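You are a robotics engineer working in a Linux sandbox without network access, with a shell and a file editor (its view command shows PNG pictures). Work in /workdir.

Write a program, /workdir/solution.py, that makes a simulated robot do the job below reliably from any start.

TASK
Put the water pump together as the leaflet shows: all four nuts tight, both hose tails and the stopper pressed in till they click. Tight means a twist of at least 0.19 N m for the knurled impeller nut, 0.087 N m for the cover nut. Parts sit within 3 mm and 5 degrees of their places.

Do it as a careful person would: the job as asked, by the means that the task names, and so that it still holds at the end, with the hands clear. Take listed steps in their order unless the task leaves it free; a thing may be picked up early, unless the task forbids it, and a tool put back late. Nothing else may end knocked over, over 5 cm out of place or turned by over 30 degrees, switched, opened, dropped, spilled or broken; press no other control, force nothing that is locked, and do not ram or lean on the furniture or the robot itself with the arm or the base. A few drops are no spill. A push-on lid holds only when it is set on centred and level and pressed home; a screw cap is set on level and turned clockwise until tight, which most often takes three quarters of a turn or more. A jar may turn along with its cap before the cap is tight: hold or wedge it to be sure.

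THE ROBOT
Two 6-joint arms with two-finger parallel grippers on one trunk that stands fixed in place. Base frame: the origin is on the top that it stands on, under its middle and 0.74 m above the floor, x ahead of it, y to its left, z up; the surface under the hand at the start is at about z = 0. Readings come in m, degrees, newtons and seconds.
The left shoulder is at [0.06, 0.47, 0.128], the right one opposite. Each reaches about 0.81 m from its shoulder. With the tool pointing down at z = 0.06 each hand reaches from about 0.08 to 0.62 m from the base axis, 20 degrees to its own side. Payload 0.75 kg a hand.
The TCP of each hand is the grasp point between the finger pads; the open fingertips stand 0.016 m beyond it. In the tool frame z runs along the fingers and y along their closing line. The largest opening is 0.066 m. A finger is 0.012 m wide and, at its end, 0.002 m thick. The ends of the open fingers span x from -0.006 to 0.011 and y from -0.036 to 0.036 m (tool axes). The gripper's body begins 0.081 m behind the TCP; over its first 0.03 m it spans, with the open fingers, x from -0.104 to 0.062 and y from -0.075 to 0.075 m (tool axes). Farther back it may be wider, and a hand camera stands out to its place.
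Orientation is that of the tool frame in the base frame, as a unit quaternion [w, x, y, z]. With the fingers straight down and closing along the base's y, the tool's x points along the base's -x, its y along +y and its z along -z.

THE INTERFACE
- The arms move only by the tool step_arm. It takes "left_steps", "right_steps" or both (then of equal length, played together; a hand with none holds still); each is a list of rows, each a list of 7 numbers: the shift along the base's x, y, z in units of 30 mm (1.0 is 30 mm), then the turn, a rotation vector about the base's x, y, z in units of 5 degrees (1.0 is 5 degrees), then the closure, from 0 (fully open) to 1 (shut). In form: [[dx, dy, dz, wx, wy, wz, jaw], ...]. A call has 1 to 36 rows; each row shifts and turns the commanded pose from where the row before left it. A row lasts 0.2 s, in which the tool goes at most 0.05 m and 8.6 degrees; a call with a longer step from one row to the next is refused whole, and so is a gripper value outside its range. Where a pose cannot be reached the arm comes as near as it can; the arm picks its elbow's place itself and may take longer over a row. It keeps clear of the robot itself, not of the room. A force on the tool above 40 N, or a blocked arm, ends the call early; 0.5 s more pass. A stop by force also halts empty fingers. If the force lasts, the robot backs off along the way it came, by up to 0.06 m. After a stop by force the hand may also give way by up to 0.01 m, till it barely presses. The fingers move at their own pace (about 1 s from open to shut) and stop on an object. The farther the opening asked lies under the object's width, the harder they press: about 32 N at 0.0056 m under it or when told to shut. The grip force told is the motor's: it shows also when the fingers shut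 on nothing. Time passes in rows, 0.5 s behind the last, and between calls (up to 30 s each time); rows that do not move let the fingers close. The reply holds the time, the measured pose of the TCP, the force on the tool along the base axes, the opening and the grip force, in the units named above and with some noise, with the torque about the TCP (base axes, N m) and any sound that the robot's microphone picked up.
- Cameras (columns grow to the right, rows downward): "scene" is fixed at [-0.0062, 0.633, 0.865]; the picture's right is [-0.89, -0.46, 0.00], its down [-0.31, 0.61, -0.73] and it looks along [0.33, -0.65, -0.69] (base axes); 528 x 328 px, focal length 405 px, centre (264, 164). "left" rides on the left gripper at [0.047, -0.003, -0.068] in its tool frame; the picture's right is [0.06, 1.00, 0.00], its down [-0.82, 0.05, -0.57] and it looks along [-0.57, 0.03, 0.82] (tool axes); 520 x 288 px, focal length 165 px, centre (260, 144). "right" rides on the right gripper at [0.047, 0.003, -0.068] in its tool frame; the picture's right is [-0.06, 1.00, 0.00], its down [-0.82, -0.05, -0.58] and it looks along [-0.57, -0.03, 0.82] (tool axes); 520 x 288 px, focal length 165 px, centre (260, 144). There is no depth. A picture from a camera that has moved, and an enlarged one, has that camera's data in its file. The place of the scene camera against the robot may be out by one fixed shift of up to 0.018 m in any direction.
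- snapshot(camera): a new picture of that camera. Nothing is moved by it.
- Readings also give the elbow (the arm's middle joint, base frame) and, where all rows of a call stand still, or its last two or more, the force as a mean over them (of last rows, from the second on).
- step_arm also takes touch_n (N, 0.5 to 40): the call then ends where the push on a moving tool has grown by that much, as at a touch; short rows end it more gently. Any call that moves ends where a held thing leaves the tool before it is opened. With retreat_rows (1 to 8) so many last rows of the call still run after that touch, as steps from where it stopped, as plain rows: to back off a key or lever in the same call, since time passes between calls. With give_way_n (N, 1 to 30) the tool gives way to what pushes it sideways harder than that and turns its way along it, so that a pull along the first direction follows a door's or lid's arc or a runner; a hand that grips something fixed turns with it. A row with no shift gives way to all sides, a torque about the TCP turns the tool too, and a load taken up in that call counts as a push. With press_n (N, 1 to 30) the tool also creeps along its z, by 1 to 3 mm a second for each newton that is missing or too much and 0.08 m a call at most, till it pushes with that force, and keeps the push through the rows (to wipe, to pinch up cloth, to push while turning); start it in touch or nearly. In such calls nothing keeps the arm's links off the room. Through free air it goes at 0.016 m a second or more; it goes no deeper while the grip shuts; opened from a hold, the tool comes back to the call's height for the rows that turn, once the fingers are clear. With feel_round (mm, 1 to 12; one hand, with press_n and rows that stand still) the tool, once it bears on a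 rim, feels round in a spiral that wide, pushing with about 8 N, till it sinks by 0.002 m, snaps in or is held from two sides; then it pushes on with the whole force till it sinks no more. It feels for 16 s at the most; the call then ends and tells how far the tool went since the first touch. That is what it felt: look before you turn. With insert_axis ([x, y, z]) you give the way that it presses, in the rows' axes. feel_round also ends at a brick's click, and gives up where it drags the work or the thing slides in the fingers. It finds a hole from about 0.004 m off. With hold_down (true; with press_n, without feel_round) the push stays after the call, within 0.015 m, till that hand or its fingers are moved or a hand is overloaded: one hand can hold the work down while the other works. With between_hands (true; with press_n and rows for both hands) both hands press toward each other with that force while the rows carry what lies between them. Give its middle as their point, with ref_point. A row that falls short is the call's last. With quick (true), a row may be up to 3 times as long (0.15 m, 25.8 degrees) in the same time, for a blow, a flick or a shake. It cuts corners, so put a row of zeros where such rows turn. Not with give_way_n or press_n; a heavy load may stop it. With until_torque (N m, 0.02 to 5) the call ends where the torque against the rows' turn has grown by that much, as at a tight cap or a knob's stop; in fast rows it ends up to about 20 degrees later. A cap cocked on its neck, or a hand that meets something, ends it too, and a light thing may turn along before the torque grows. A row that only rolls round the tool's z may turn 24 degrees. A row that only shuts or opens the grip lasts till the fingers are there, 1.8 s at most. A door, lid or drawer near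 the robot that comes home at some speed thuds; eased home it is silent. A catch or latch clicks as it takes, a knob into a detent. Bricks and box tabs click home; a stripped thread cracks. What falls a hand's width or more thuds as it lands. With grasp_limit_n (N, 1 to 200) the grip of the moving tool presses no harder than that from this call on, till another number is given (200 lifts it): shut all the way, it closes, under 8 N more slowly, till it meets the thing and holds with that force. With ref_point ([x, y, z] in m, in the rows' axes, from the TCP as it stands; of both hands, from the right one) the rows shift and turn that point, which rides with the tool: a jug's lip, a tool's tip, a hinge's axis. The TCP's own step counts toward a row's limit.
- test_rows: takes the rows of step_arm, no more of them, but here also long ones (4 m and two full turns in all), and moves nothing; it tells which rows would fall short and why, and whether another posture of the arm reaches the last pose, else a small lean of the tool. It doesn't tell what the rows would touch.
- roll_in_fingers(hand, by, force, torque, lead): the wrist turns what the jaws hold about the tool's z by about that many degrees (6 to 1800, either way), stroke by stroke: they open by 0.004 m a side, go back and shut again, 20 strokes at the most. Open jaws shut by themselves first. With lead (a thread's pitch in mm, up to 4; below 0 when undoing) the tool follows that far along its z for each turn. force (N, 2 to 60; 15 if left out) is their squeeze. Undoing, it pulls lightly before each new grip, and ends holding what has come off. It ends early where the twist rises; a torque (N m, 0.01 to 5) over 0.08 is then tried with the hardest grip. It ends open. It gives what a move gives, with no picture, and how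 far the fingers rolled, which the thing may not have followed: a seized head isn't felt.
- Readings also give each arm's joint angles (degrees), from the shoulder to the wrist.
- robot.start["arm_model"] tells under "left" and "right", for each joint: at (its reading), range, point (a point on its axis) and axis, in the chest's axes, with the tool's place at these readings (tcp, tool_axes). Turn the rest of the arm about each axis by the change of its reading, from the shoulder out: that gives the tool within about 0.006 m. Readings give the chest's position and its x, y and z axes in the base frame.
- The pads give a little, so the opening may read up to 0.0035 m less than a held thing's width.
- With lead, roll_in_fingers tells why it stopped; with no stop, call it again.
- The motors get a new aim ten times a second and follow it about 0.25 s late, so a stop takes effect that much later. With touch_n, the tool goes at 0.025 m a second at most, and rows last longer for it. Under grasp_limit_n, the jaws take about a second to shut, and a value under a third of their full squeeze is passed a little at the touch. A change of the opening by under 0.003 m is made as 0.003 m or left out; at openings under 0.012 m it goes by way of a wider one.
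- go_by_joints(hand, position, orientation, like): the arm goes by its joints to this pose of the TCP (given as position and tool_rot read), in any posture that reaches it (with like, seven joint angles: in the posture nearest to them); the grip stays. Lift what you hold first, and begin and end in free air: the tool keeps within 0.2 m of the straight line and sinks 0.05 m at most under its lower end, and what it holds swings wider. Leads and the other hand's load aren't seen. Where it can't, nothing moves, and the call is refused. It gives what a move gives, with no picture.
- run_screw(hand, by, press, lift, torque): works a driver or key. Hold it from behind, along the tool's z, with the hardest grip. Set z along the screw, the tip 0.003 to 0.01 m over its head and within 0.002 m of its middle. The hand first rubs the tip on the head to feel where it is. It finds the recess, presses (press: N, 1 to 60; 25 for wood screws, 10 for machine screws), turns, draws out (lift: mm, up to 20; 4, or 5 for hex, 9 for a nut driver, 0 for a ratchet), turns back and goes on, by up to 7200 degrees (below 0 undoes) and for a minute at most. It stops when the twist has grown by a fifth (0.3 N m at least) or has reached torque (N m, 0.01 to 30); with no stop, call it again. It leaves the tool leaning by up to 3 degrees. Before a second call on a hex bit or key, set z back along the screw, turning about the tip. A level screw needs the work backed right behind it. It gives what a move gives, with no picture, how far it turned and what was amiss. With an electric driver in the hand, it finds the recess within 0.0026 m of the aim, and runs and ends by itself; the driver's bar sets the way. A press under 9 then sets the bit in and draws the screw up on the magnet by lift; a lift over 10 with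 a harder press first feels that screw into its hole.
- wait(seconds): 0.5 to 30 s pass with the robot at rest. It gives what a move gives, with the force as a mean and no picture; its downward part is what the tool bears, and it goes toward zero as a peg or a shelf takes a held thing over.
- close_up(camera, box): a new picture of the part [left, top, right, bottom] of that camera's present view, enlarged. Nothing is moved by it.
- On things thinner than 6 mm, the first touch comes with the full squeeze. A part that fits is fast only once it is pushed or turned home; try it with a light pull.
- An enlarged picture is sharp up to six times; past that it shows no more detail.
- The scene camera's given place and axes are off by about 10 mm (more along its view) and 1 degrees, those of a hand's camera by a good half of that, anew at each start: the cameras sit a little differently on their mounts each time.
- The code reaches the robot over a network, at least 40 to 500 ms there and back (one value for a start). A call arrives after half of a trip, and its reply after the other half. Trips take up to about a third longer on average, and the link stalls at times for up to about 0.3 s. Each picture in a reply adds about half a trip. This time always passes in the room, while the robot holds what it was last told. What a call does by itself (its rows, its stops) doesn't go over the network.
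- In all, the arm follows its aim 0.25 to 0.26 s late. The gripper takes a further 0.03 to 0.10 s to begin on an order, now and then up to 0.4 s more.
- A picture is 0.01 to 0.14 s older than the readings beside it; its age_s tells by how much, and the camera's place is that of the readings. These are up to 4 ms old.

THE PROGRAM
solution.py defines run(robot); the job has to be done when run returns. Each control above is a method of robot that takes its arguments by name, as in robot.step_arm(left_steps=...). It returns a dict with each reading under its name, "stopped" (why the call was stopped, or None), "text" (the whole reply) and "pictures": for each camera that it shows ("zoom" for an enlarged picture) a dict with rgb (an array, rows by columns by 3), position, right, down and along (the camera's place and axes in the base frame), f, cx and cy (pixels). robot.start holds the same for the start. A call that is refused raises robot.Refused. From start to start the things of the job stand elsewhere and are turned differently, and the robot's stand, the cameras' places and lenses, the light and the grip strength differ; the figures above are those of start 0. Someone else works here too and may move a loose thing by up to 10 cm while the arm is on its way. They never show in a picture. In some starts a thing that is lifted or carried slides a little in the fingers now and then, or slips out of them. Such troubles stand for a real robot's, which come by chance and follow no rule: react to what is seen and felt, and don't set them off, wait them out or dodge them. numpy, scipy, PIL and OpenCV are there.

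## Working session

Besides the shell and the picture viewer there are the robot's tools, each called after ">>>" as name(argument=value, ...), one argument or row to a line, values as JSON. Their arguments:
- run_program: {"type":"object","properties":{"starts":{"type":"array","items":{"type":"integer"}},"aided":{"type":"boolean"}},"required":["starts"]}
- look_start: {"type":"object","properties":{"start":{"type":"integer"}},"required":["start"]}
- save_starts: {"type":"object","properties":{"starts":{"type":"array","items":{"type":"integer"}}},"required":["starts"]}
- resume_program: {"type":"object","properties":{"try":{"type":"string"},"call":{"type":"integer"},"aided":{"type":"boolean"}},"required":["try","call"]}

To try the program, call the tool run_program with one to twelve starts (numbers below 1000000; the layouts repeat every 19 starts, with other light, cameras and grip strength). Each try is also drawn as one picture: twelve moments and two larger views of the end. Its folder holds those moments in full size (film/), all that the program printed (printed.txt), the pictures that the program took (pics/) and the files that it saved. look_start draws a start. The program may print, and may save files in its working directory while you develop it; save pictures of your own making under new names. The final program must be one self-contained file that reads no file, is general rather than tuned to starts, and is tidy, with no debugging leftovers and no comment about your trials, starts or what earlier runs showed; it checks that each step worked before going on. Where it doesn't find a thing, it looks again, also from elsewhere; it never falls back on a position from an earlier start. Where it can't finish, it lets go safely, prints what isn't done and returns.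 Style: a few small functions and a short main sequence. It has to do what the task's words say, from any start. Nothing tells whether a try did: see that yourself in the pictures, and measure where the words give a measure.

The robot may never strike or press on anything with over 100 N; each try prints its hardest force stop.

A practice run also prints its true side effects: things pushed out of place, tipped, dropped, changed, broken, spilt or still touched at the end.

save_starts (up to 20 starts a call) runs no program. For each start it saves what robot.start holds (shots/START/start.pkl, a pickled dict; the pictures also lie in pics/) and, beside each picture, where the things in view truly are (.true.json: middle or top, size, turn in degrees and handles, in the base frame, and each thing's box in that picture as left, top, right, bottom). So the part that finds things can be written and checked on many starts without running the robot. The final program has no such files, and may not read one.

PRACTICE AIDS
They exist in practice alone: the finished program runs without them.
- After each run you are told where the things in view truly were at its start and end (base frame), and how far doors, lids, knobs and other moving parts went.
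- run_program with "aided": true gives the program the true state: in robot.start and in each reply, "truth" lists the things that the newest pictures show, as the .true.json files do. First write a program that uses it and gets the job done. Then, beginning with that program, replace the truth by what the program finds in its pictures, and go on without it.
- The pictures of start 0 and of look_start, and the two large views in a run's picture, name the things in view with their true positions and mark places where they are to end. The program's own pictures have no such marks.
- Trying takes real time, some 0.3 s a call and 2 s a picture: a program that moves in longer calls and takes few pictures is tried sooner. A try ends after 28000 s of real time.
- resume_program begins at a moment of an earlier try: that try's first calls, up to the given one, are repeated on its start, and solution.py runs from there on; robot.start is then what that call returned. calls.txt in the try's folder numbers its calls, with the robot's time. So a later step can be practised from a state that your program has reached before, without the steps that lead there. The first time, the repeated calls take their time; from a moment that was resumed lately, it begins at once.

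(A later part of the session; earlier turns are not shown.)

```bash
cd /workdir && cat src/f_look.py
```

```text
# ---------------------------------------------------------------- getting one's bearings

def viewpoints(bench, arm, point, distance, leans=range(-30, 46, 15)):
    """Free poses of the hand from which its camera sees the point clear of the fingers."""
    turn, lean, roll = np.array(list(product(range(-60, 61, 30), leans, range(-135, 136, 45)))).T
    T = leaning(bearing(point - arm.shoulder) + turn, lean, roll)
    T[:, :3, 3] = point - carry(T, [arm.lens[:3, 3]])[:, 0] - distance * (T[:, :3, :3] @ [-0.29, 0, 0.957])
    return T[(joint_room(arm.joints(T)) > 12) & (bench.room(arm, T, FULL_OPENING, load=True) > 0.02)]


def take_view(bench, point, distance, whim=0.0, slant=0, arms=None):
    """Brings a camera to where it sees the point past all else, at about this slant; with whim, from a chance side."""
    arms = arms or sorted(bench.arms, key=lambda arm: norm(arm.shoulder - point) + whim * RNG.normal() / 20)
    for farther, arm in product((0, 0.03, 0.07), arms):
        poses = viewpoints(bench, arm, point, distance + farther)
        if len(poses):
            sight = (poses @ arm.lens)[:, :3, 3] - point
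            free = bench.clearance((point + sight[:, None] * np.linspace(0.3, 0.9, 8)[:, None]).reshape(-1, 3))
            cost = np.abs(angle(sight, UP) - slant) / 10 + np.abs(arm.joints(poses) - arm.q).sum(1) / 150 + whim * RNG.normal(size=len(poses))
            bench.go(arm, poses[np.argmin(cost - 200 * free.reshape(len(poses), -1).min(1).clip(max=0.03))])
            if arm.width < 0.06 and not arm.held:
                arm.open(FULL_OPENING)
            return arm
    raise Failed("there is no place to look from")


def look_down(bench, point, radius, distance, **how):
    """A picture of the ball round a point, from above."""
    return take_view(bench, point, distance, **how).view(point, radius)


def look(bench, arm, thing, T=None, margin=0.008):
    """A close-up of a thing, with all that may hide it as screens."""
    T = thing.T if T is None else T
    view = arm.view(carry(T, thing.shape.middle), thing.shape.radius + margin)
    view.screens = [s for s in bench.solids([thing]) if norm(s[1][:3, 3] - T[:3, 3]) < 0.2]
    if arm.held and arm.held is not thing:
        view.screens.append((arm.held.shape, arm.hand @ arm.hold))
    return view


def patches(view, mask, height):
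    """The connected patches of a mask, the largest first: (area in square mm, place on that level, mask)."""
    mask = cv2.morphologyEx(mask.astype(np.uint8), cv2.MORPH_OPEN, np.ones((3, 3)))
    count, labels, stats, centres = cv2.connectedComponentsWithStats(cv2.morphologyEx(mask, cv2.MORPH_CLOSE, np.ones((5, 5))))
    places = view.on_plane(centres, height)
    areas = stats[:, 4] * (carry(inv(view.T), places)[:, 2] / view.f / MM) ** 2
    return [(areas[i], places[i], labels == i) for i in np.argsort(-areas) if i > 0 and areas[i] > 40]


def sight_motor(view, T, turns):
    """Seeks the motor widely round pose T; gives its pose and the share of its edges that were found."""
    reach = view.f * 0.06 / norm(T[:3, 3] - view.T[:3, 3])
    fits = [fit([view], MOTOR, start, doubt(10, 15, 6, 6), reaches=(16, 10, 6, 4, 3))
            for start in scan(view, MOTOR, np.array([rise(h) @ T @ spin(a) for a in turns for h in (-0.02, 0, 0.02)]), reach)[:12]]
    return max(fits, key=itemgetter(1))


def fit_trims(bench):
    """Fits both arms' trims, and the motor's place on the board, to all sightings of the motor; stray ones count little."""
    spread = np.r_[np.tile([2.5] * 5 + [3, 3, 3, 1.5, 1.5, 3, 6, 6, 6], 2), 50, 50, 10]

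    def motor(x):
        return nudge(bench.motor.T, [x[28], x[29], 0, 0, 0, x[30]])

    def misses(x):
        rows = [x / spread]
        for arm, trim in zip(bench.arms, (x[:14], x[14:28])):
            if arm.sightings:
                q, seen = map(np.array, zip(*arm.sightings))
                miss = gap(inv(motor(x)) @ arm.hands(q, trim) @ arm.lens @ seen, np.eye(4)) / np.repeat([0.3, 0.12], 3)
                rows.append((miss / (1 + (miss ** 2).sum(1, keepdims=True) / 20) ** 0.35).ravel())
        return np.concatenate(rows)
    x = least_squares(misses, np.r_[bench.arms[0].trim, bench.arms[1].trim, 0, 0, 0]).x
    bench.arms[0].trim, bench.arms[1].trim, bench.motor.T = x[:14], x[14:28], motor(x)


def find_motor(bench):
    """Looks at each large blue thing till one is the motor."""
    for y, arm in product((0, -0.15, 0.15, -0.3, 0.3), bench.arms):
        with suppress(Failed):
            view = look_down(bench, np.array([0.3, y, 0.1]), 1, 0.33, arms=[arm])
            for area, place, _ in patches(view, view.tints == BLUE, FLANGE_TOP):
                if area > 2500 and 0.1 < place[0] < 0.55 and abs(place[1]) < 0.4:
                    near = look_down(bench, place, 0.11, 0.25, arms=[arm])
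                    T, share = sight_motor(near, pose(place), range(0, 120, 10))
                    if share > 0.55:
                        bench.motor.T = pose([*T[:2, 3], FLANGE_TOP]) @ spin(bearing(T[:2, 0]))
                        arm.sightings.append((near.q, inv(near.T) @ T))
                        return fit_trims(bench)
    raise Failed("the motor is not to be seen")


def calibrate(bench, arm):
    """Looks at the motor from several sides, and learns from that where the hand truly is."""
    motor, tried = bench.motor, []
    for _ in range(16):
        wide = len(arm.sightings) < 3
        poses = viewpoints(bench, arm, motor.middle, 0.22 if wide else 0.16, leans=(0, 20, 40))
        if tried:
            unlike = norm((arm.joints(poses)[:, None] - tried) * [2, 2, 2, 1, 1, 0.7], axis=2).min(1)
            bench.go(arm, poses[np.argsort(unlike)[int(len(poses) * RNG.uniform(0.85, 0.99))]])
        else:
            bench.go(arm, arm.nearest(poses))
        tried.append(arm.q)
        view = look(bench, arm, motor, margin=0.035 if wide else 0)
        T, share = sight_motor(view, motor.T, range(-16, 17, 8)) if wide else best_fit(
            [view], MOTOR, motor.T, doubt(3, 3, 1, 1.5), tries=10, reaches=WIDE)
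        if share > 0.55:
            arm.sightings.append((view.q, inv(view.T) @ T))
            fit_trims(bench)
        if len(arm.sightings) >= 8:
            return
    raise Failed(f"the {arm.side} camera does not find the motor")


def find_leaflet(bench, views):
    """The box that the leaflet fills: it leans back from the nearest edge of the large white patch behind the motor."""
    points = np.zeros((0, 3))
    for view in views:
        ground = carry(inv(bench.site), view.on_plane(view.grid(1), BOARD_TOP).reshape(-1, 3)).reshape(*view.tints.shape, 3)
        light = view.tone.mean(2) > 1.08 * np.median(view.tone.mean(2)[view.tints <= WOOD])
        behind = (np.abs(ground[..., 0] - 0.3) < 0.2) & (np.abs(ground[..., 1]) < 0.45)
        for area, _, mask in patches(view, (view.tints == GREY) & light & behind, BOARD_TOP):
            if area > 6000:
                points = np.r_[points, ground[mask]]
    if not len(points):
        raise Failed("the leaflet is not to be seen")
    near = np.percentile(points[:, 0], 0.2)
    sides = np.percentile(points[points[:, 0] < near + 0.025, 1], [0, 100])
    return bench.site @ pose([near, sides.mean(), BOARD_TOP], [0, 24, 0]), (0.1, 0, 0.15), (0.1, np.ptp(sides) / 2 + 0.01, 0.16)


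def get_bearings(bench, attempt):
    """Learns the hands' true poses, and finds the motor, the way it faces and the leaflet."""
    for arm in bench.arms:
        bench.travel(arm, np.array([np.copysign(25 + 8 * attempt, arm.shoulder[1]), -8, 102, 0, 78, 0]))
        arm.trim, arm.sightings = np.zeros(14), []
        arm.learn_lens()
    find_motor(bench)
    for arm in bench.arms:
        calibrate(bench, arm)
    views = [look_down(bench, bench.motor.T[:3, 3] + [0.07, 0, -0.05], 1, 0.33, arms=[arm]) for arm in bench.arms[::-1]]
    for view in views:
        view.screens = bench.solids()
    bench.motor.T = max(bench.motor.T @ spin(np.arange(0, 360, 120)),
                        key=lambda T: sum(fit([view], MOTOR_FOOT, T, doubt(3, 2, 0.5, 1), reaches=(6, 4, 3))[1] for view in views))
    bench.site = pose(bench.motor.T[:3, 3] * [1, 1, 0]) @ spin((bearing(bench.motor.T[:2, 0]) + 45) % 90 - 45)
    views += [look_down(bench, carry(bench.site, [0.13, y, 0.06]), 1, 0.3, slant=25) for y in (0.27, -0.27)]
    bench.leaflet = find_leaflet(bench, views)


# ---------------------------------------------------------------- finding the parts

LIKELY, SURE = 0.36, 0.5     # picture scores
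Blob = namedtuple("Blob", "area place mask tints")


def open_ground(bench, view, margin=0.003):
    """The pixels at which the camera sees the ground past the fingers and all known things."""
    px = view.grid(4)
    free = view.shows(view.on_plane(px.reshape(-1, 2), 0.02))
    for height in (0.005, 0.014, 0.022, 0.03, 0.045, 0.06, 0.08, 0.1, 0.13):
        free[free] = bench.clearance(view.on_plane(px.reshape(-1, 2)[free], height)) > margin
    return cv2.resize(free.reshape(px.shape[:2]).astype(np.uint8), view.size, interpolation=cv2.INTER_NEAREST) > 0


def blobs(view, free, level=0.02):
    """The patches that have a sharp outline, as stains in the wood have not, and are no label on the loose cover."""
    spans = [(cv2.dilate(view.tone, np.ones((n, n))) - cv2.erode(view.tone, np.ones((n, n)))).max(2) for n in (4, 11)]
    found = []
    for tints in ([GREY], [BLUE], [RED], [*range(RED + 1, len(TINTS))]):
        for area, place, mask in patches(view, np.isin(view.tints, tints) & free, level):
            border = cv2.morphologyEx(mask.astype(np.uint8), cv2.MORPH_GRADIENT, np.ones((3, 3))) > 0
            near, far = spans[0][border], spans[1][border]
            step, contrast, sharpness = np.percentile([near, far, near / (far + 1)], 80, axis=1)
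            label = level < FLANGE_TOP and np.mean(view.tints[border & ~mask] == BLUE) > 0.5
            if step > 18 and (sharpness > 0.5 or contrast > 80) and not label:
                found.append(Blob(area, place, mask, tints))
    return sorted(found, key=lambda blob: -blob.area)


def suspects(bench, view, blob):
    """The loose parts that may be this blob, by its colour and size."""
    tint = np.bincount(view.tints[blob.mask]).argmax()
    return [t for t in bench.things if not t.mounted and 0.04 < blob.area / (np.pi * (t.shape.radius / MM) ** 2) < 1.6
            and max(PAINTS[paint][tint] for paint in t.shape.paint if paint != "any") >= 0.6]


def supports(thing, view, place, lying):
    """What the thing may rest on where it shows at this place: the height of its lowest point, and how that tips it."""
    radius, around = thing.shape.radius, ray(np.arange(0, 360, 10))
    x, y = np.clip(view.pixels(place + around * (radius + 0.008)), 0, view.size - 1).astype(int).T
    board, wood = (view.tints[y, x] == tint for tint in (BOARD, WOOD))
    floors = [floor for floor, seen in ((BOARD_TOP, board), (0, wood)) if seen.sum() > 2] or [BOARD_TOP]
    slopes = [] if len(floors) < 2 else [18] if lying else [a for a in (11, 22, 35, 50) if a * radius < 1.3]
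    edge = ray(bearing(around[wood].sum(0) - around[board].sum(0)) + 90)
    tips = [0 * UP] + [a * way for a in (10, 22, 40) for way in around[::6] if thing.fallen and not lying]
    if place[2] > FLANGE_TOP:
        return list(product(PUMP_LEVELS[:2 + (radius > 0.025)], tips))
    return [*product(floors, tips), *[(0, a * edge) for a in slopes]] + [(2 * BOARD_TOP, 0 * UP)] * (thing.shape is GASKET or thing.fallen)


def resting_poses(thing, view, place):
    """The ways in which the thing may rest so that its middle shows where the place does."""
    shape, poses = thing.shape, []
    for tilt in (0, 90, 180) if thing.fallen and thing.period <= 15 else thing.tilts:
        yaws = range(0, 360, 10) if tilt == 90 or shape is COVER else [0]
        for yaw, roll, (floor, tip) in product(yaws, shape.rolls[::2] if tilt == 90 else shape.rolls, supports(thing, view, place, tilt == 90)):
            T = pose(turn=tip) @ spin(yaw) @ pose(turn=[0, tilt, 0]) @ spin(roll) @ pose(-shape.middle)
            poses.append(pose(view.on_plane(view.pixels(place), floor - carry(T, shape.fixed[0])[:, 2].min())) @ T)
    return np.array(poses)


def rate(view, thing, blob, resting, start):
    """Fits the thing to the blob; gives its score and pose. One of the wrong size would seem to float or sink."""
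    shape = thing.shape
    T, share = fit([view], shape, start, doubt(3, 2, 5, 8), reaches=(9, 6, 4, 3))
    if thing.period > 15:
        turns = np.arange(0, 120, 3) if shape is GASKET else np.arange(-9, 10, 3)
        T = max(T @ spin(turns), key=lambda T: view.match(shape, T, 3)[3].mean())
        T, share = fit([view], shape, T, doubt(3, 2, 5, 8), reaches=(6, 4, 3))
    paint, covered = likeness(view, shape, T, blob.mask)
    shown, afloat = view.shows(carry(T, shape.fixed[0])).mean(), carry(T - resting, shape.middle)[2]
    overturned = np.abs(angle(T[:3, 2], UP) - thing.tilts).min() > 55
    return share * paint * shown * covered ** 0.5 * 0.85 ** overturned / (1 + (afloat / 0.007) ** 4), T, resting


def recognise(view, thing, blob):
    """How well the thing explains the blob, and at which pose."""
    reach = view.f * (0.006 + 0.35 * thing.shape.radius) / norm(blob.place - view.T[:3, 3])
    poses = scan(view, thing.shape, scan(view, thing.shape, resting_poses(thing, view, blob.place), reach)[:60], reach / 3)
    best = max((rate(view, thing, blob, T, T) for T in poses[:12]), key=itemgetter(0))
    for _ in range(25):
        if 0.2 < best[0] < 0.6:
            best = max(best, rate(view, thing, blob, best[2], nudge(best[1], RNG.normal(size=6) * doubt(1.5, 1, 5, 5))), key=itemgetter(0))
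    return best[:2]


def examine(bench, blob, whim):
    """Takes a close look at the whole of a blob; gives score and pose for each shape that it may well be."""
    radius, slant = 0, 30 * any(thing.fallen and not thing.mounted for thing in bench.things)
    for _ in range(3):
        radius, first = max(radius, 0.025 + np.sqrt(blob.area) * 0.55 * MM), blob
        view = look_down(bench, blob.place, radius, 0.13 + radius, whim=whim, slant=slant)
        close = norm(view.on_plane(view.grid(1), 0.02) - blob.place, axis=2) < radius / 2
        blob = next((b for b in blobs(view, open_ground(bench, view)) if b.tints == first.tints and close[b.mask].any()), None)
        if blob is None:
            return {}
        if not (blob.mask[[6, -7]].any() or blob.mask[:, [6, -7]].any() or blob.area > 3 * first.area):
            break
    view.screens = [s for s in bench.solids() if norm(s[1][:3, 3] - blob.place) < 0.2]
    find = {shape: recognise(view, t, blob) for shape, t in {t.shape: t for t in suspects(bench, view, blob)}.items()}
    return {shape: result for shape, result in find.items() if result[0] > max(0.25, 0.8 * best_score(find))}


def best_score(find):
    return max((score for score, _ in find.values()), default=0)


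def assign(wanted, finds):
    """Shares the finds out among the wanted parts so that they fit best as a whole."""
    scores = np.array([[find.get(thing.shape, [0])[0] for find in finds] for thing in wanted])
    for thing in wanted:
        thing.score, thing.T = 0, None
    for i, j in zip(*linear_sum_assignment(scores * (scores > LIKELY), maximize=True)):
        if scores[i, j] > LIKELY:
            wanted[i].score, wanted[i].T = finds[j][wanted[i].shape]


def note_board(bench, view, free):
    """Adds the picture's board and wood to those seen before, and fits the board's rectangle to them."""
    px = view.grid(6).reshape(-1, 2)
    x, y = px.astype(int).T
    points, tints = view.on_plane(px, BOARD_TOP), view.tints[y, x]
    keep = free[y, x] & (tints <= WOOD) & (angle(view.T[:3, 3] - points, UP) < 50)
    bench.ground = np.r_[bench.ground, np.c_[carry(inv(bench.site), points)[:, :2], 1 - 2 * tints][keep]]
    low, high = np.full(2, -1.0), np.full(2, 1.0)
    for axis in (0, 1, 0, 1):
        strip = bench.ground[(bench.ground[:, 1 - axis] > low[1 - axis]) & (bench.ground[:, 1 - axis] < high[1 - axis])]
        strip = strip[np.argsort(strip[:, axis])]
        total = np.cumsum(strip[:, 2])
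        if (strip[:, 2] > 0).sum() < 300:
            return
        last = np.argmax(total - np.minimum.accumulate(total))
        low[axis], high[axis] = strip[[total[:last + 1].argmin(), last], axis]
    bench.board = bench.site, (*(low + high) / 2, 0), (*(high - low) / 2, BOARD_TOP)


def note_clutter(bench, views):
    """Fills what else lies on the board, such as the gasket's rest and the nut driver, with balls."""
    balls = []
    for view in views:
        px = view.grid(1)
        ground = view.on_plane(px.reshape(-1, 2), BOARD_TOP)
        inside = (np.abs(carry(inv(bench.site), ground) - bench.board[1]) < np.array(bench.board[2]) - [0.008, 0.008, -1]).all(1)
        inside &= angle(view.T[:3, 3] - ground, UP) < 45
        mask = ~np.isin(view.tints, (BOARD, RED)) & inside.reshape(px.shape[:2]) & open_ground(bench, view, 0.002)
        depth = cv2.distanceTransform(np.pad(mask.astype(np.uint8), 1), cv2.DIST_L2, 5)[1:-1, 1:-1]
        for pixel, size in zip(*[a[(depth > 3) & (depth > cv2.dilate(depth, np.ones((5, 5))) - 0.3)] for a in (px, depth)]):
            radius = min(size * carry(inv(view.T), view.on_plane(pixel, 0.02))[2] / view.f, 0.017)
            ball = np.r_[view.on_plane(pixel, BOARD_TOP + max(radius, 0.01)), radius]
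            if radius > 0.003 and norm(np.reshape(balls, (-1, 4)) - ball, axis=1).min(initial=1) > 0.7 * radius:
                balls.append(ball)
    balls = np.reshape(balls, (-1, 4))
    bench.balls = balls[bench.clearance(balls[:, :3], [t for t in bench.things if t.shape is GASKET]) > balls[:, 3] + 0.006]


def tiles(bench, places, whim):
    """Looks at these places of the table in their order, as many at a time as a picture shows."""
    while len(places := places[(bench.clearance(places + 0.01 * UP) > 0.004) & (places[:, 0] > 0)]):
        spot = places[norm(places - places[0], axis=1) < 0.11].mean(0)
        try:
            view = look_down(bench, spot if bench.clearance(spot[None] + 0.05 * UP) > 0.02 else places[0], 0.085, 0.21, whim=whim)
        except Failed:
            places = places[norm(places - places[0], axis=1) > 0.05]
            continue
        free = open_ground(bench, view)
        note_board(bench, view, free)
        yield view, [blob for blob in blobs(view, free) if angle(view.T[:3, 3] - blob.place, UP) < 55 and suspects(bench, view, blob)]
        seen = np.pad(cv2.erode(np.pad(free.astype(np.uint8), 1), np.ones((21, 21)))[1:-1, 1:-1], 1)
        x, y = np.clip(view.pixels(places) + 1, 0, view.size + 1).astype(int).T
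        places = places[1:][((seen[y, x] == 0) | (angle(view.T[:3, 3] - places, UP) > 50))[1:]]


def sweep(bench, wanted, near=None, whim=0.0):
    """Seeks the wanted parts round a place, or else all over the board and, if need be, beyond. Gives the pictures."""
    local = np.array(list(product(np.arange(-0.28, 0.3, 0.02), np.arange(-0.52, 0.53, 0.02), [BOARD_TOP])))
    places, views, finds, examined = carry(bench.site, local), [], [], np.zeros((0, 3))
    order = local @ [0.3, 1, 0] if near is None else norm((places - near)[:, :2], axis=1)
    inner = (np.abs(local[:, :2]) < [0.19, 0.41]).all(1)
    assign(wanted, finds)
    for zone, enough in [(inner, 1), (~inner, LIKELY)] if near is None else [(order < 0.15, SURE), (abs(order - 0.2) < 0.05, LIKELY)]:
        pictures = tiles(bench, places[zone][np.argsort(order[zone])], whim)
        while min(thing.score for thing in wanted) < enough and (tile := next(pictures, None)):
            views.append(tile[0])
            for blob in tile[1]:
                if norm(examined - blob.place, axis=1).min(initial=1) > 0.015 and bench.clearance(blob.place[None]) > 0.003:
                    examined = np.r_[examined, [blob.place]]
                    with suppress(Failed):
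                        finds.append(examine(bench, blob, whim))
                        if 0 < best_score(finds[-1]) < SURE:
                            finds[-1] = max(finds[-1], examine(bench, blob, whim + 2), key=best_score)
                    assign(wanted, finds)
    return views


def survey(bench, whim):
    """Finds all loose parts anew, and what else lies on the board."""
    loose, bench.balls = [thing for thing in bench.things if not thing.mounted], np.zeros((0, 4))
    note_clutter(bench, sweep(bench, loose, whim=whim))


def seek_on_pump(bench, thing, whim):
    """Looks whether a part that fell has come to lie on the pump, beside those that are mounted."""
    middle, thing.score = bench.motor.middle, LIKELY if whim else SURE
    view = look_down(bench, middle, 0.05 + thing.shape.radius, 0.2, whim=whim)
    over_pump = norm(view.on_plane(view.grid(1), middle[2]) - middle, axis=2) < 0.06 + thing.shape.radius
    view.screens, taken = bench.solids([thing]), [middle] + [t.middle for t in bench.things if t.mounted]
    for blob in blobs(view, over_pump, middle[2]):
        if thing in suspects(bench, view, blob):
            score, T = recognise(view, thing, blob)
            apart = thing.shape.radius > 0.025 or norm((taken - carry(T, thing.shape.middle))[:, :2], axis=1).min() > 0.008
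            if score > thing.score and apart and np.mean(bench.clearance(carry(T, thing.shape.fixed[0]), [thing]) > 0.003) > 0.4:
                thing.score, thing.T = score, T


def find_again(bench, thing, near):
    """Seeks a part that is not where it was, more than once and from other sides."""
    for whim in range(3):
        if thing.T is None and thing.fallen and (whim or norm((near - bench.motor.middle)[:2]) < 0.08):
            seek_on_pump(bench, thing, 2 * whim)
        if thing.T is None and not whim:
            sweep(bench, [thing], near)
        elif thing.T is None:
            survey(bench, whim)
    if thing.T is None:
        raise GiveUp(f"the {thing.name} is not to be found")
```

```bash
cd /workdir && cat src/g_handle.py
```

```text
# ---------------------------------------------------------------- choosing a grip

STANDOFF, LIFT, PLAY, TOPPLE = 0.045, 0.035, 0.005, 60
Way = namedtuple("Way", "arm approach grip opening spot")


def access(bench, thing, poses, grips, gape, offsets):
    """Rates each arm and grip on the part at each pose, with the hand lifted and drawn back by each of the offsets."""
    T, widths = poses[None] @ grips[:, None], np.minimum(thing.span(grips) + gape, FULL_OPENING)
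    lean, skew = angle(T[..., :3, 2], -UP), np.abs(T[..., 2, 1])
    merits = np.array([np.where((lean < 78) & (skew < 0.45), -(lean / 40) ** 2 - 8 * skew, -np.inf)] * 2)
    for (arm, merit), (lift, back), width in product(zip(bench.arms, merits), offsets, set(widths)):
        free = (merit > -np.inf) & (widths == width)[:, None]
        merit[free] += bench.merit(arm, rise(lift) @ T[free] @ rise(-back), width, [thing], thing.lever)
    return merits


def at_rest(bench, thing, T, grips, gape):
    """For each arm, grip and symmetry: how well the part can be taken from pose T, or laid there."""
    height = bench.floor(carry(T, thing.shape.fixed[0])).min()
    poses = rise(-height * (height < 0.005)) @ T @ thing.symmetries()
    return access(bench, thing, poses, grips, gape, [(0, 0), (0, STANDOFF / 2), (0, STANDOFF), (LIFT, 0)])


def at_seat(bench, thing, grips):
    """For each arm, grip and spin: how well the part can be put on."""
    merits = access(bench, thing, thing.place @ thing.spins, grips, 0.004, [(thing.let_go * MM, 0), ((thing.entry + 30) * MM, 0)])
    lean = angle(grips[:, :3, 2], -UP)[:, None]
    return merits - np.where(lean > thing.lean + 1, np.inf, (lean / 45) ** 3)


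def free_places(bench, thing):
    """Free places of the board and the table, by chance; every other one lies between the arms."""
    places = carry(bench.site, RNG.permutation(bench.ground)[:8000] * [1, 1, 0])
    places = places[(places[:, 0] > 0.11) & (np.abs(places[:, 1]) < 0.5)]
    places = places[bench.clearance(places + 0.025 * UP, [thing]) > min(thing.shape.radius + 0.02, 0.066)]
    shared = places[np.argsort(np.max([norm(places - arm.shoulder, axis=1) for arm in bench.arms], 0))]
    return np.reshape(list(zip(shared[:300:1 if thing.shape is COVER else 4], places)), (-1, 3))


def free_spots(bench, thing):
    """Chance poses in which the part may rest. Only the cover may lie across the board's edge, which tips it.

    A flat part that lies on its head cannot be swung all the way round. It is let go at a slant, to topple onto its foot."""
    (site, middle, half), foot = bench.board, 0.87 * thing.shape.radius
    for place in free_places(bench, thing):
        local = (carry(inv(site), place) - middle)[:2]
        over_edge, axis = max(zip(np.abs(local) - half[:2], (0, 1)))
        if abs(over_edge) > (0.01 if thing.shape is COVER else foot):
            slope = np.degrees(BOARD_TOP / (foot + over_edge)) if 0 < over_edge < foot else 0
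            tilt = RNG.choice([TOPPLE, TOPPLE, 180] if thing.on_its_head else thing.tilts)
            T = pose(turn=slope * np.sign(local[axis]) * np.cross(UP, site[:3, axis]))
            T = T @ spin(RNG.uniform(0, 360)) @ pose(turn=[0, tilt, 0]) @ pose(-thing.shape.middle)
            height = BOARD_TOP * (over_edge < 0) + LIFT * (tilt == TOPPLE) - carry(T, thing.shape.fixed[0])[:, 2].min()
            yield pose(place + height * UP) @ T


def ways_to_take(bench, thing):
    """The merits of all grips on the part where it lies, with the fingers' gape and slew that its corner allows."""
    best = None
    for rank, (gape, slew) in enumerate([(12, 0), (12, 15), (12, -15), (8, 0), (14, 28), (14, -28), (5, 0)]):
        grips, cost = thing.grips(slew)
        merits = at_rest(bench, thing, thing.T, grips, gape * MM) - cost[:, None] - rank / 2
        if best is None or merits.max() > best[0].max():
            best = merits, gape * MM, slew
        if merits.max() > -8 or thing.shape is COVER:
            break
    return best


def plan(bench, thing, whim):
    """The best way to take the part, if there is any; with a spot to lay it on, if that is the better way to its seat."""
    (grips, cost), (take, gape, slew) = thing.grips(), ways_to_take(bench, thing)
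    seats = at_seat(bench, thing, grips)
    takes, gives = take.max(2) + whim * RNG.normal(size=len(cost)), seats.max(2)
    options, useful = [((takes + gives).max(), takes + gives, None)], np.maximum(takes, gives).max(0) > -np.inf
    for T in free_spots(bench, thing):
        if options[0][0] > -14 or sum(option[0] > -25 for option in options) > 10:
            break
        there = np.full(take.shape, -np.inf)
        there[:, useful] = at_rest(bench, thing, T, grips[useful], 0.012)
        first, second = takes + there.max(2), (there.max(2) - cost + gives.clip(gives.max(1, keepdims=True) - 16)).max(initial=-60)
        unsteady = abs(angle(T[:3, 2], UP) - thing.tilts[0]) > 1
        options.append((second + first.max() / 3 - 4 * unsteady, first, T @ thing.symmetries()[there.argmax(2)]))
    best, merit, spots = max(options, key=itemgetter(0))
    if best == -np.inf:
        return None
    arm, k = np.unravel_index(merit.argmax(), merit.shape)
    thing.T, thing.seat = thing.T @ thing.symmetries()[take[arm, k].argmax()], thing.seat @ thing.spins[seats[arm, k].argmax()]
    return Way(bench.arms[arm], thing.grips(slew)[0][k], grips[k], thing.span(grips[k]) + gape, None if spots is None else spots[arm, k])


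# ---------------------------------------------------------------- picking and placing

def sight(bench, arm, thing, spread, tries):
    """The thing's pose in a close-up from where the hand is, and the share of its edges that were found."""
    view = look(bench, arm, thing, margin=1.5 * spread[0] * MM + 0.002)
    if thing is arm.held:
        thing.T = arm.hand @ arm.hold
    reach = view.f * spread[0] * MM / norm(thing.middle - view.T[:3, 3])
    reaches, rolls = [r for r in (24, 16, 10) if r < 2 * reach] + [6, 4, 3], thing.shape.rolls
    T, share = max((best_fit([view], thing.shape, thing.T @ spin(a), spread, tries=tries // len(rolls), reaches=reaches)
                    for a in rolls), key=itemgetter(1))
    return T, share * (thing.mounted or thing is arm.held or likeness(view, thing.shape, T)[0] > 0.35)


def locate(bench, arm, thing, spread):
    """Looks where exactly the thing is, and seeks it more widely if it shows poorly there. The pump moves as one."""
    T, share = sight(bench, arm, thing, spread, 24)
    if share < 0.45:
        wider = sight(bench, arm, thing, 3 * spread, 72)
        T, share = wider if wider[1] > share + 0.08 or share < 0.38 else (T, share)
    if share < 0.38:
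        raise Failed(f"the {thing.name} is not where it should be")
    if thing.period <= 15:
        T = pose((T - thing.T)[:3, 3]) @ aligned(thing.T, T[:3, 2])
    change = T @ inv(thing.T)
    for moved in [t for t in [bench.motor, *bench.things] if t.mounted] if thing.mounted else [thing]:
        moved.T = change @ moved.T


def locate_base(bench, arm, thing, spread=doubt(3, 0.7, 0.3, 1)):
    """Looks where the part's seat is. The cover shows better than the studs, but has some play on them."""
    locate(bench, arm, thing.landmark or thing.base, spread)
    if thing.landmark:
        T, share = sight(bench, arm, thing.base, doubt(1.2, 0.1, 0.05, 0.3), 16)
        thing.base.T = T if share > 0.55 else thing.base.T


def check_hold(bench, arm, spread=doubt(3, 2, 5, 3)):
    """Sees how the part sits in the fingers."""
    thing = arm.held
    if not arm.holding:
        raise Failed(f"the {thing.name} is not in the fingers")
    thing.T = arm.hand @ arm.hold
    locate(bench, arm, thing, spread)
    arm.hold = inv(arm.hand) @ thing.T


def pick(bench, thing, way):
    """Takes the part, after two looks on the way there, and lifts it. A grip that fails is shunned from then on."""
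    arm, way.arm.adrift = way.arm, True
    arm.open(way.opening)
    bench.go(arm, thing.T @ way.approach @ rise(-STANDOFF))
    locate(bench, arm, thing, doubt(5, 3, 3, 5))
    bench.balked.append(thing.T @ way.approach)
    arm.arrive(thing.T @ way.approach @ rise(-0.02), within=(arm.width - thing.span(way.grip)) / 4 / MM, depth=4)
    locate(bench, arm, thing, doubt(3, 2, 2, 2))
    arm.arrive(thing.T @ way.approach, within=0.7, depth=1)
    arm.shut(thing.force)
    arm.held, arm.hold, arm.source = thing, inv(arm.hand) @ thing.T @ way.approach @ inv(way.grip), arm.hand
    arm.glide(rise(LIFT) @ arm.hand, 5)
    check_hold(bench, arm)
    bench.balked.pop()


def touch_down(arm, way, beyond=3.5):
    """Lowers the hand onto what should lie so many mm below, with a light push, or till it is well beyond that."""
    level = arm.hand[2, 3] / MM - way
    for push, force in zip((way - 1, 3, 2, 2, 2, 2, 2), (9, 9, 9, 6, 5, 4, 3)):
        arm.sink(push)
        if arm.hand[2, 3] / MM < level - beyond or arm.force[2] > force:
            break


def release(arm):
    """Lets go, and draws the hand up and a little back."""
    thing = arm.held
    thing.T = arm.hand @ arm.hold
    arm.relax()
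    arm.open(thing.span(inv(arm.hold)) + (0.004 if thing.let_go else 0.007))
    arm.held = None
    arm.glide(rise(0.025) @ arm.hand @ rise(-0.005), 5)


def set_down(bench, arm, T):
    """Lays the held part on the table, with the hand at pose T."""
    bench.go(arm, rise(LIFT) @ T)
    arm.arrive(rise(0.005) @ T, within=3, depth=2.5)
    touch_down(arm, gap(T, arm.hand)[2])
    release(arm)


def rake(bench, thing):
    """Pushes a part along the floor with the shut fingers, out of a corner in which no hand can take it."""
    heading, lean, roll = np.array(list(product(range(0, 360, 20), (10, 20, 30, 40), range(0, 360, 20)))).T
    poses, behind, options = pose(thing.middle) @ leaning(heading, lean, roll), thing.shape.radius + 0.009, []
    for arm in bench.arms:
        tips = poses[np.argsort(bench.merit(arm, poses, 0, [thing]))[-60:]]
        for course in ray(np.arange(0, 360, 10)):
            start, end, goal = pose(-behind * course) @ tips, pose(0.05 * course) @ tips, thing.middle + [(0.05 + behind) * course]
            merit = sum(bench.merit(arm, T, 0, [thing]) for T in (rise(LIFT) @ start, start, tips, end))
            options.append((merit.max() + 100 * bench.clearance(goal, [thing])[0], arm, start[merit.argmax()], end[merit.argmax()]))
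    merit, arm, start, end = max(options, key=itemgetter(0))
    if merit > -np.inf:
        arm.open(0)
        bench.go(arm, rise(LIFT) @ start)
        arm.arrive(start)
        arm.glide(end, 2)


def fetch(bench, thing, whim):
    """Gets the part into a hand that can put it on."""
    for _ in range(5):
        way, settles = plan(bench, thing, whim), thing.on_its_head or thing.shape is COVER
        if way is None:
            rake(bench, thing)
            raise Failed(f"no hand can take the {thing.name}")
        pick(bench, thing, way)
        if way.spot is None:
            return way.arm
        set_down(bench, way.arm, way.spot @ inv(way.arm.hold))
        if settles:
            thing.lose()
            find_again(bench, thing, way.spot[:3, 3])
    raise Failed(f"the {thing.name} does not come to lie well")


def line_up(bench, arm, thing):
    """Brings the held part over its seat, and looks at both. The cover hides the motor, which is seen from beside it."""
    def over(height):
        return thing.place @ rise((thing.entry + height) * MM) @ inv(arm.hold)
    if thing.shape is COVER:
        aside = pose(ray(np.arange(0, 360, 20)) * 0.11) @ over(35)
        seen = carry(inv(aside @ arm.lens), [thing.base.middle])[:, 0]
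        aside = aside[(bench.merit(arm, aside, arm.width) > -np.inf) & (np.abs(seen[:, 1] / seen[:, 2]) < 0.5)]
        bench.go(arm, min(aside, key=lambda T: norm(T[:3, 3] - arm.shoulder)))
        locate_base(bench, arm, thing, doubt(3, 0.3, 0.15, 1))
    bench.go(arm, over(30))
    arm.glide(over(15))
    check_hold(bench, arm)
    if thing.shape is not COVER:
        locate_base(bench, arm, thing)


def probe(bench, arm, thing, shift):
    """Sets the held part down lightly, so many mm off where its seat seems to be; tells whether it went in."""
    slope = arm.rates(arm.hold)[1, :3]
    hover = pose((shift + 4 * slope / slope[2]) * MM) @ thing.place @ rise(thing.entry * MM)
    arm.arrive(hover @ inv(arm.hold), arm.hold, 0.3, 1.8)
    touch_down(arm, gap(thing.place, arm.hand @ arm.hold)[2] - thing.entry, thing.bite + 1)
    if gap(thing.place, arm.hand @ arm.hold)[2] < thing.entry - thing.bite:
        check_hold(bench, arm, doubt(1, 1, 3, 2))
    off = gap(thing.place, arm.hand @ arm.hold)
    return off[2] < thing.entry - thing.bite and norm(off[:2]) < 4


def put_on(bench, arm, thing):
    """Threads the held part onto its seat, as far as it goes with a light push, and lets go.

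    A camera tells depth poorly, so the tries are spread along its line of sight."""
    for tries, depth in enumerate([-0.5, -1.5, 0.5, -2.5, 1.5, 0, -1, 1, -2, -3] * 3):
        if tries % 5 == 0:
            line_up(bench, arm, thing)
        way = (arm.hand @ arm.hold)[:3, 3] - (arm.hand @ arm.lens)[:3, 3]
        way = way / norm(way) * [1, 1, 0]
        if probe(bench, arm, thing, depth * way * norm(way) ** 2 + RNG.normal(size=3) * [1, 1, 0] * min(tries / 15, 0.6)):
            for level in [*np.arange(thing.entry - 10, thing.let_go + 1, -9), thing.let_go - 1]:
                goal = thing.place @ rise(level * MM) @ inv(arm.hold)
                goal[:2, 3] = arm.hand[:2, 3]
                if gap(goal, arm.hand)[2] > 3 and arm.glide(goal, 3)[2] < -4:
                    break
            thing.mounted = True
            return release(arm)
        arm.glide(thing.place @ rise((thing.entry + 15) * MM) @ inv(arm.hold), 3)
    raise Failed(f"the {thing.name} does not go on")


# ---------------------------------------------------------------- making fast

def see_on_seat(bench, arm, thing):
    """Looks how a part that was put on stands over its seat; it may be cocked."""
    view = look(bench, arm, thing, thing.place @ rise(thing.entry * MM / 2), thing.entry * MM / 3 + 0.003)
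    T, share = max((fit([view], thing.shape, thing.place @ rise(h * MM) @ spin(a), doubt(0.7, 2, 1.5, 4), reaches=(10, 6, 4, 3))
                    for h in np.arange(-1, thing.entry + 3, 1.5) for a in thing.shape.rolls), key=itemgetter(1))
    for _ in range(3):
        if share < 0.6:
            T, share = best_fit([view], thing.shape, T, doubt(1.5, 2, 8, 4), tries=25, reaches=(10, 6, 4, 3))
    if share < 0.5 or norm(gap(thing.place, T)[:2]) > 6:
        raise Failed(f"the {thing.name} is not on the pump")
    thing.T = T


def inspect(bench, thing):
    """Takes a slanting look at a part that was put on. If it shows from no side, it has come off."""
    for whim in (0, 2, 3, 4):
        arm = take_view(bench, carry(thing.place, thing.shape.middle), 0.15, whim, slant=45)
        with suppress(Failed):
            locate_base(bench, arm, thing)
            return see_on_seat(bench, arm, thing)
    thing.mounted = False
    raise Failed(f"the {thing.name} is not on the pump")


def close_in(bench, arm, thing, hand):
    """Brings the hand, given in the part's frame, over a part that was put on. Gives its pose for the part when home."""
    bench.go(arm, thing.place @ rise(thing.height * MM + 0.03) @ hand @ rise(-0.015))
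    locate_base(bench, arm, thing)
    arm.arrive(thing.place @ rise(thing.height * MM + 0.015) @ hand @ rise(-0.015), depth=4)
    with suppress(Failed):
        see_on_seat(bench, arm, thing)
    return pose((thing.middle - carry(thing.place, thing.shape.middle)) * [1, 1, 0]) @ thing.place @ hand


def stroke_plan(bench, nut):
    """The arm, the hand's pose on the nut in the middle of a stroke, and the stroke's angle that turn it best.

    A stretched arm sways; where that cannot be helped, it grips deeper."""
    rolls, options = np.arange(0, 360, 4), []
    for arm, (heading, lean) in product(bench.arms, [(0, 0), *product(range(0, 360, 15), range(5, 26, 5))]):
        off_axis = arm.frames(arm.trim)[1][:3, 3] * [0.25, 0.25, 0]
        T = rise(nut.thread.height * MM) @ leaning(heading, lean, rolls) @ pose(off_axis + [0, 0, 0.003])
        stretch = (40 - arm.joints(nut.place @ T)[:, 2]).clip(0)
        T = rise(-stretch.clip(max=10) / 4 * MM) @ T
        merit = bench.merit(arm, nut.place @ T, nut.width + PLAY, [nut]) - stretch / 10
        for half in range(4, nut.thread.stroke // 8 + 1):
            worst = np.min([np.roll(merit, i) for i in range(-half, half + 1)], 0)
            options.append((worst.max() + 1.2 * half - lean / 5, arm, T[worst.argmax()], 8 * half))
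    best = max(options, key=itemgetter(0))
    if best[0] == -np.inf:
        raise Failed(f"no hand has room to turn the {nut.name}")
    return best[1:]


def turn(arm, nut, rows, force):
    """Plays rows that end with the nut in the fingers; gives the twist."""
    arm.play(rows, grasp_limit_n=force)
    if arm.width < 0.7 * nut.width:
        raise Failed(f"the fingers have slipped off the {nut.name}")
    return arm.twist


def creep(arm):
    """How far (mm) the hand has crept off its aim, across the fingers."""
    return abs(carry(inv(arm.hand), arm.hands(arm.aim)[0, :3, 3])[0]) / MM


def new_grip(arm, nut, back):
    """Rows that let go of the nut, roll back and shut again. A hand that has crept off it first comes at it anew."""
    if creep(arm) > 3:
        aim = arm.hands(arm.aim)[0]
        arm.open(nut.width + PLAY)
        arm.glide(rise(0.012) @ aim)
        arm.arrive(aim, within=0.7)
    return arm.jaw_row(nut.width + PLAY) + arm.level_rows() + arm.roll_rows(-back) + arm.jaw_row(0)


def tighten(arm, nut, stroke):
    """Turns the nut on in small steps with the hardest grip; tells whether three strokes have well passed its twist.

    What the fingers add by binding as they roll is taken off the reading. A stroke ends as they begin to skid."""
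    turned, firm = stroke, []
    while len(firm) < 20 and sum(firm[-4:]) < 3:
        rows, peak = new_grip(arm, nut, turned), 0
        for turned in range(8, stroke + 1, 8):
            share = (turn(arm, nut, rows + arm.roll_rows(8), 200) - (turned - 8) / 800) / nut.thread.twist
            rows, peak = [], max(peak, share)
            if share > 2.2 or peak > max(1.45, share + 0.4) or creep(arm) > 4:
                break
        firm.append(peak > 1.45)
    arm.play(arm.jaw_row(nut.width + PLAY) + arm.roll_rows(stroke / 2 - turned))
    return sum(firm[-4:]) >= 3


def screw(bench, nut):
    """Runs a nut that stands on its thread down by short strokes; tells whether it then got tight.

    Each stroke turns it a fifth more than the hand rolls, as the fingers square up its flats."""
    arm, middle, stroke = stroke_plan(bench, nut)
    arm.open(nut.width + 0.015)
    home = close_in(bench, arm, nut, middle)
    arm.open(nut.width + PLAY + 0.002)
    arm.arrive(home, within=0.7)
    arm.play(arm.roll_rows(stroke / 2))
    for left in range(int((nut.height + 1.2) / nut.thread.pitch * 360 / (1.2 * stroke)), 0, -1):
        twist = turn(arm, nut, new_grip(arm, nut, stroke) + arm.roll_rows(stroke), nut.thread.grip)
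        if left < 15 and (twist > 0.21 or creep(arm) > 3):
            break
    tight = tighten(arm, nut, stroke)
    arm.glide(rise(0.035) @ home, 5)
    return tight


def press_plan(bench, thing):
    """The arm, and the pose of its fingertips on the part, that press it most squarely."""
    top, opening = np.multiply(thing.top, MM)
    heading, lean = np.array(list(product(range(0, 360, 15), (0, 8, -8, 16, -16, 24, -24, 32, -32)))).T
    tips = rise(top) @ leaning(heading, lean) @ pose(np.outer(-2 * np.sign(lean), [MM, 0, 0]))
    merits = [sum(bench.merit(arm, thing.place @ rise(h) @ tips, opening, [thing, bench.motor]) for h in (0, thing.height * MM + 0.04))
              - np.abs(lean) / 4 for arm in bench.arms]
    if np.max(merits) == -np.inf:
        raise Failed(f"no hand has room to press the {thing.name}")
    which, best = np.unravel_index(np.argmax(merits), np.shape(merits))
    return bench.arms[which], tips[best]


def press(bench, thing):
    """Pushes a part home with the fingertips, giving way sideways; tells whether it clicked or the push was firm.

    A seal that has jammed askew on the shaft is pushed on its high side."""
    arm, tips = press_plan(bench, thing)
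    arm.open(thing.top[1] * MM)
    high_side = -0.012 * thing.T[:3, 2] * [1, 1, 0] * (thing.shape is SEAL and thing.height < 20)
    home = pose(high_side) @ close_in(bench, arm, thing, tips)
    aim, force, clicks = (thing.height + 4) * UP, np.zeros(3), arm.clicks
    arm.arrive(pose(aim * MM) @ home, within=0.8, depth=2.5)
    with suppress(HeldUp):
        while force[2] < thing.push and aim[2] > -50 and arm.clicks == clicks:
            aim += np.r_[0.12 * force[:2] * (force[2] > 10), -np.clip((thing.push + 2 - force[2]) / 3.5, 1.5, 6)]
            arm.glide(pose(aim * MM) @ home, 2)
            force = arm.force
    arm.glide(rise(thing.height * MM + 0.035) @ home, 3)
    return aim[2] > -50 or arm.clicks > clicks


def secure(bench, thing):
    """Screws or presses a part that was put on till it sits on its seat, and fast if it has to be."""
    fast = not (thing.thread or thing.tight_fit)
    for tries in range(5):
        inspect(bench, thing)
        if fast and thing.height < thing.slack + 0.3 * max(tries - 1, 0):
            for under in thing.bears_on:
                under.T = under.place
            return
        fast = (screw if thing.thread else press)(bench, thing)
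    raise Failed(f"the {thing.name} does not go home")
```

```bash
cd /workdir && cat src/h_main.py
```

```text
# ---------------------------------------------------------------- the job

def come_clear(bench, arm):
    """After a mishap: draws the hand up from what it is near, and lays what it still holds back, or else straight down."""
    arm.relax()
    if not arm.holding:
        if arm.held:
            arm.held.T, arm.held = arm.hand @ arm.hold, None
        arm.open(arm.width + 0.005)
    with suppress(Failed):
        for _ in range(5):
            if bench.room(arm, arm.hand, arm.width, load=True)[0] < 0.012:
                arm.glide(rise(0.015) @ arm.hand @ rise(-0.003), 3)
    if arm.held:
        with suppress(Failed, GiveUp):
            set_down(bench, arm, arm.source)
    if arm.held:
        for _ in range(80):
            if bench.room(arm, arm.hand, arm.width, load=True)[0] > 0.003 and arm.force[2] < 12:
                arm.sink(4)
        release(arm)


def clear_both(bench, troubles):
    for arm in bench.arms:
        with suppress(troubles):
            come_clear(bench, arm)


def prepare(bench, troubles):
    """Gets its bearings and finds the parts; after a mishap, begins anew."""
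    for attempt in range(3):
        try:
            get_bearings(bench, attempt)
            return survey(bench, attempt)
        except troubles as trouble:
            reason = trouble
            clear_both(bench, troubles)
    raise Failed(reason)


def install(bench, thing, troubles):
    """Fetches one part, puts it on and makes it fast; after a mishap, looks where it is and tries again."""
    near = bench.motor.middle
    for attempt in range(10):
        try:
            if not thing.mounted:
                if attempt in (4, 7):
                    survey(bench, whim=1)
                find_again(bench, thing, near)
                put_on(bench, fetch(bench, thing, whim=min(attempt / 3, 2)), thing)
            return secure(bench, thing)
        except troubles as trouble:
            reason, slipped = trouble, any(arm.held and not arm.holding for arm in bench.arms)
            clear_both(bench, troubles)
            if slipped and norm(gap(thing.place, thing.T)[:2]) < 10:
                thing.mounted = True
            if not thing.mounted and thing.T is not None:
                near = thing.middle
                thing.lose()
    raise Failed(reason)


def run(robot):
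    bench, troubles = Bench(robot), (Failed, robot.Refused, ValueError)
    to_do = list(bench.things)
    try:
        prepare(bench, troubles)
        while to_do:
            install(bench, to_do[0], troubles)
            to_do.pop(0)
    except (GiveUp, *troubles) as trouble:
        print(f"Stopped, as {trouble}. Not done: {', '.join(thing.name for thing in to_do)}.")
    for arm in bench.arms:
        with suppress(GiveUp, *troubles):
            come_clear(bench, arm)
            bench.park(arm)
```

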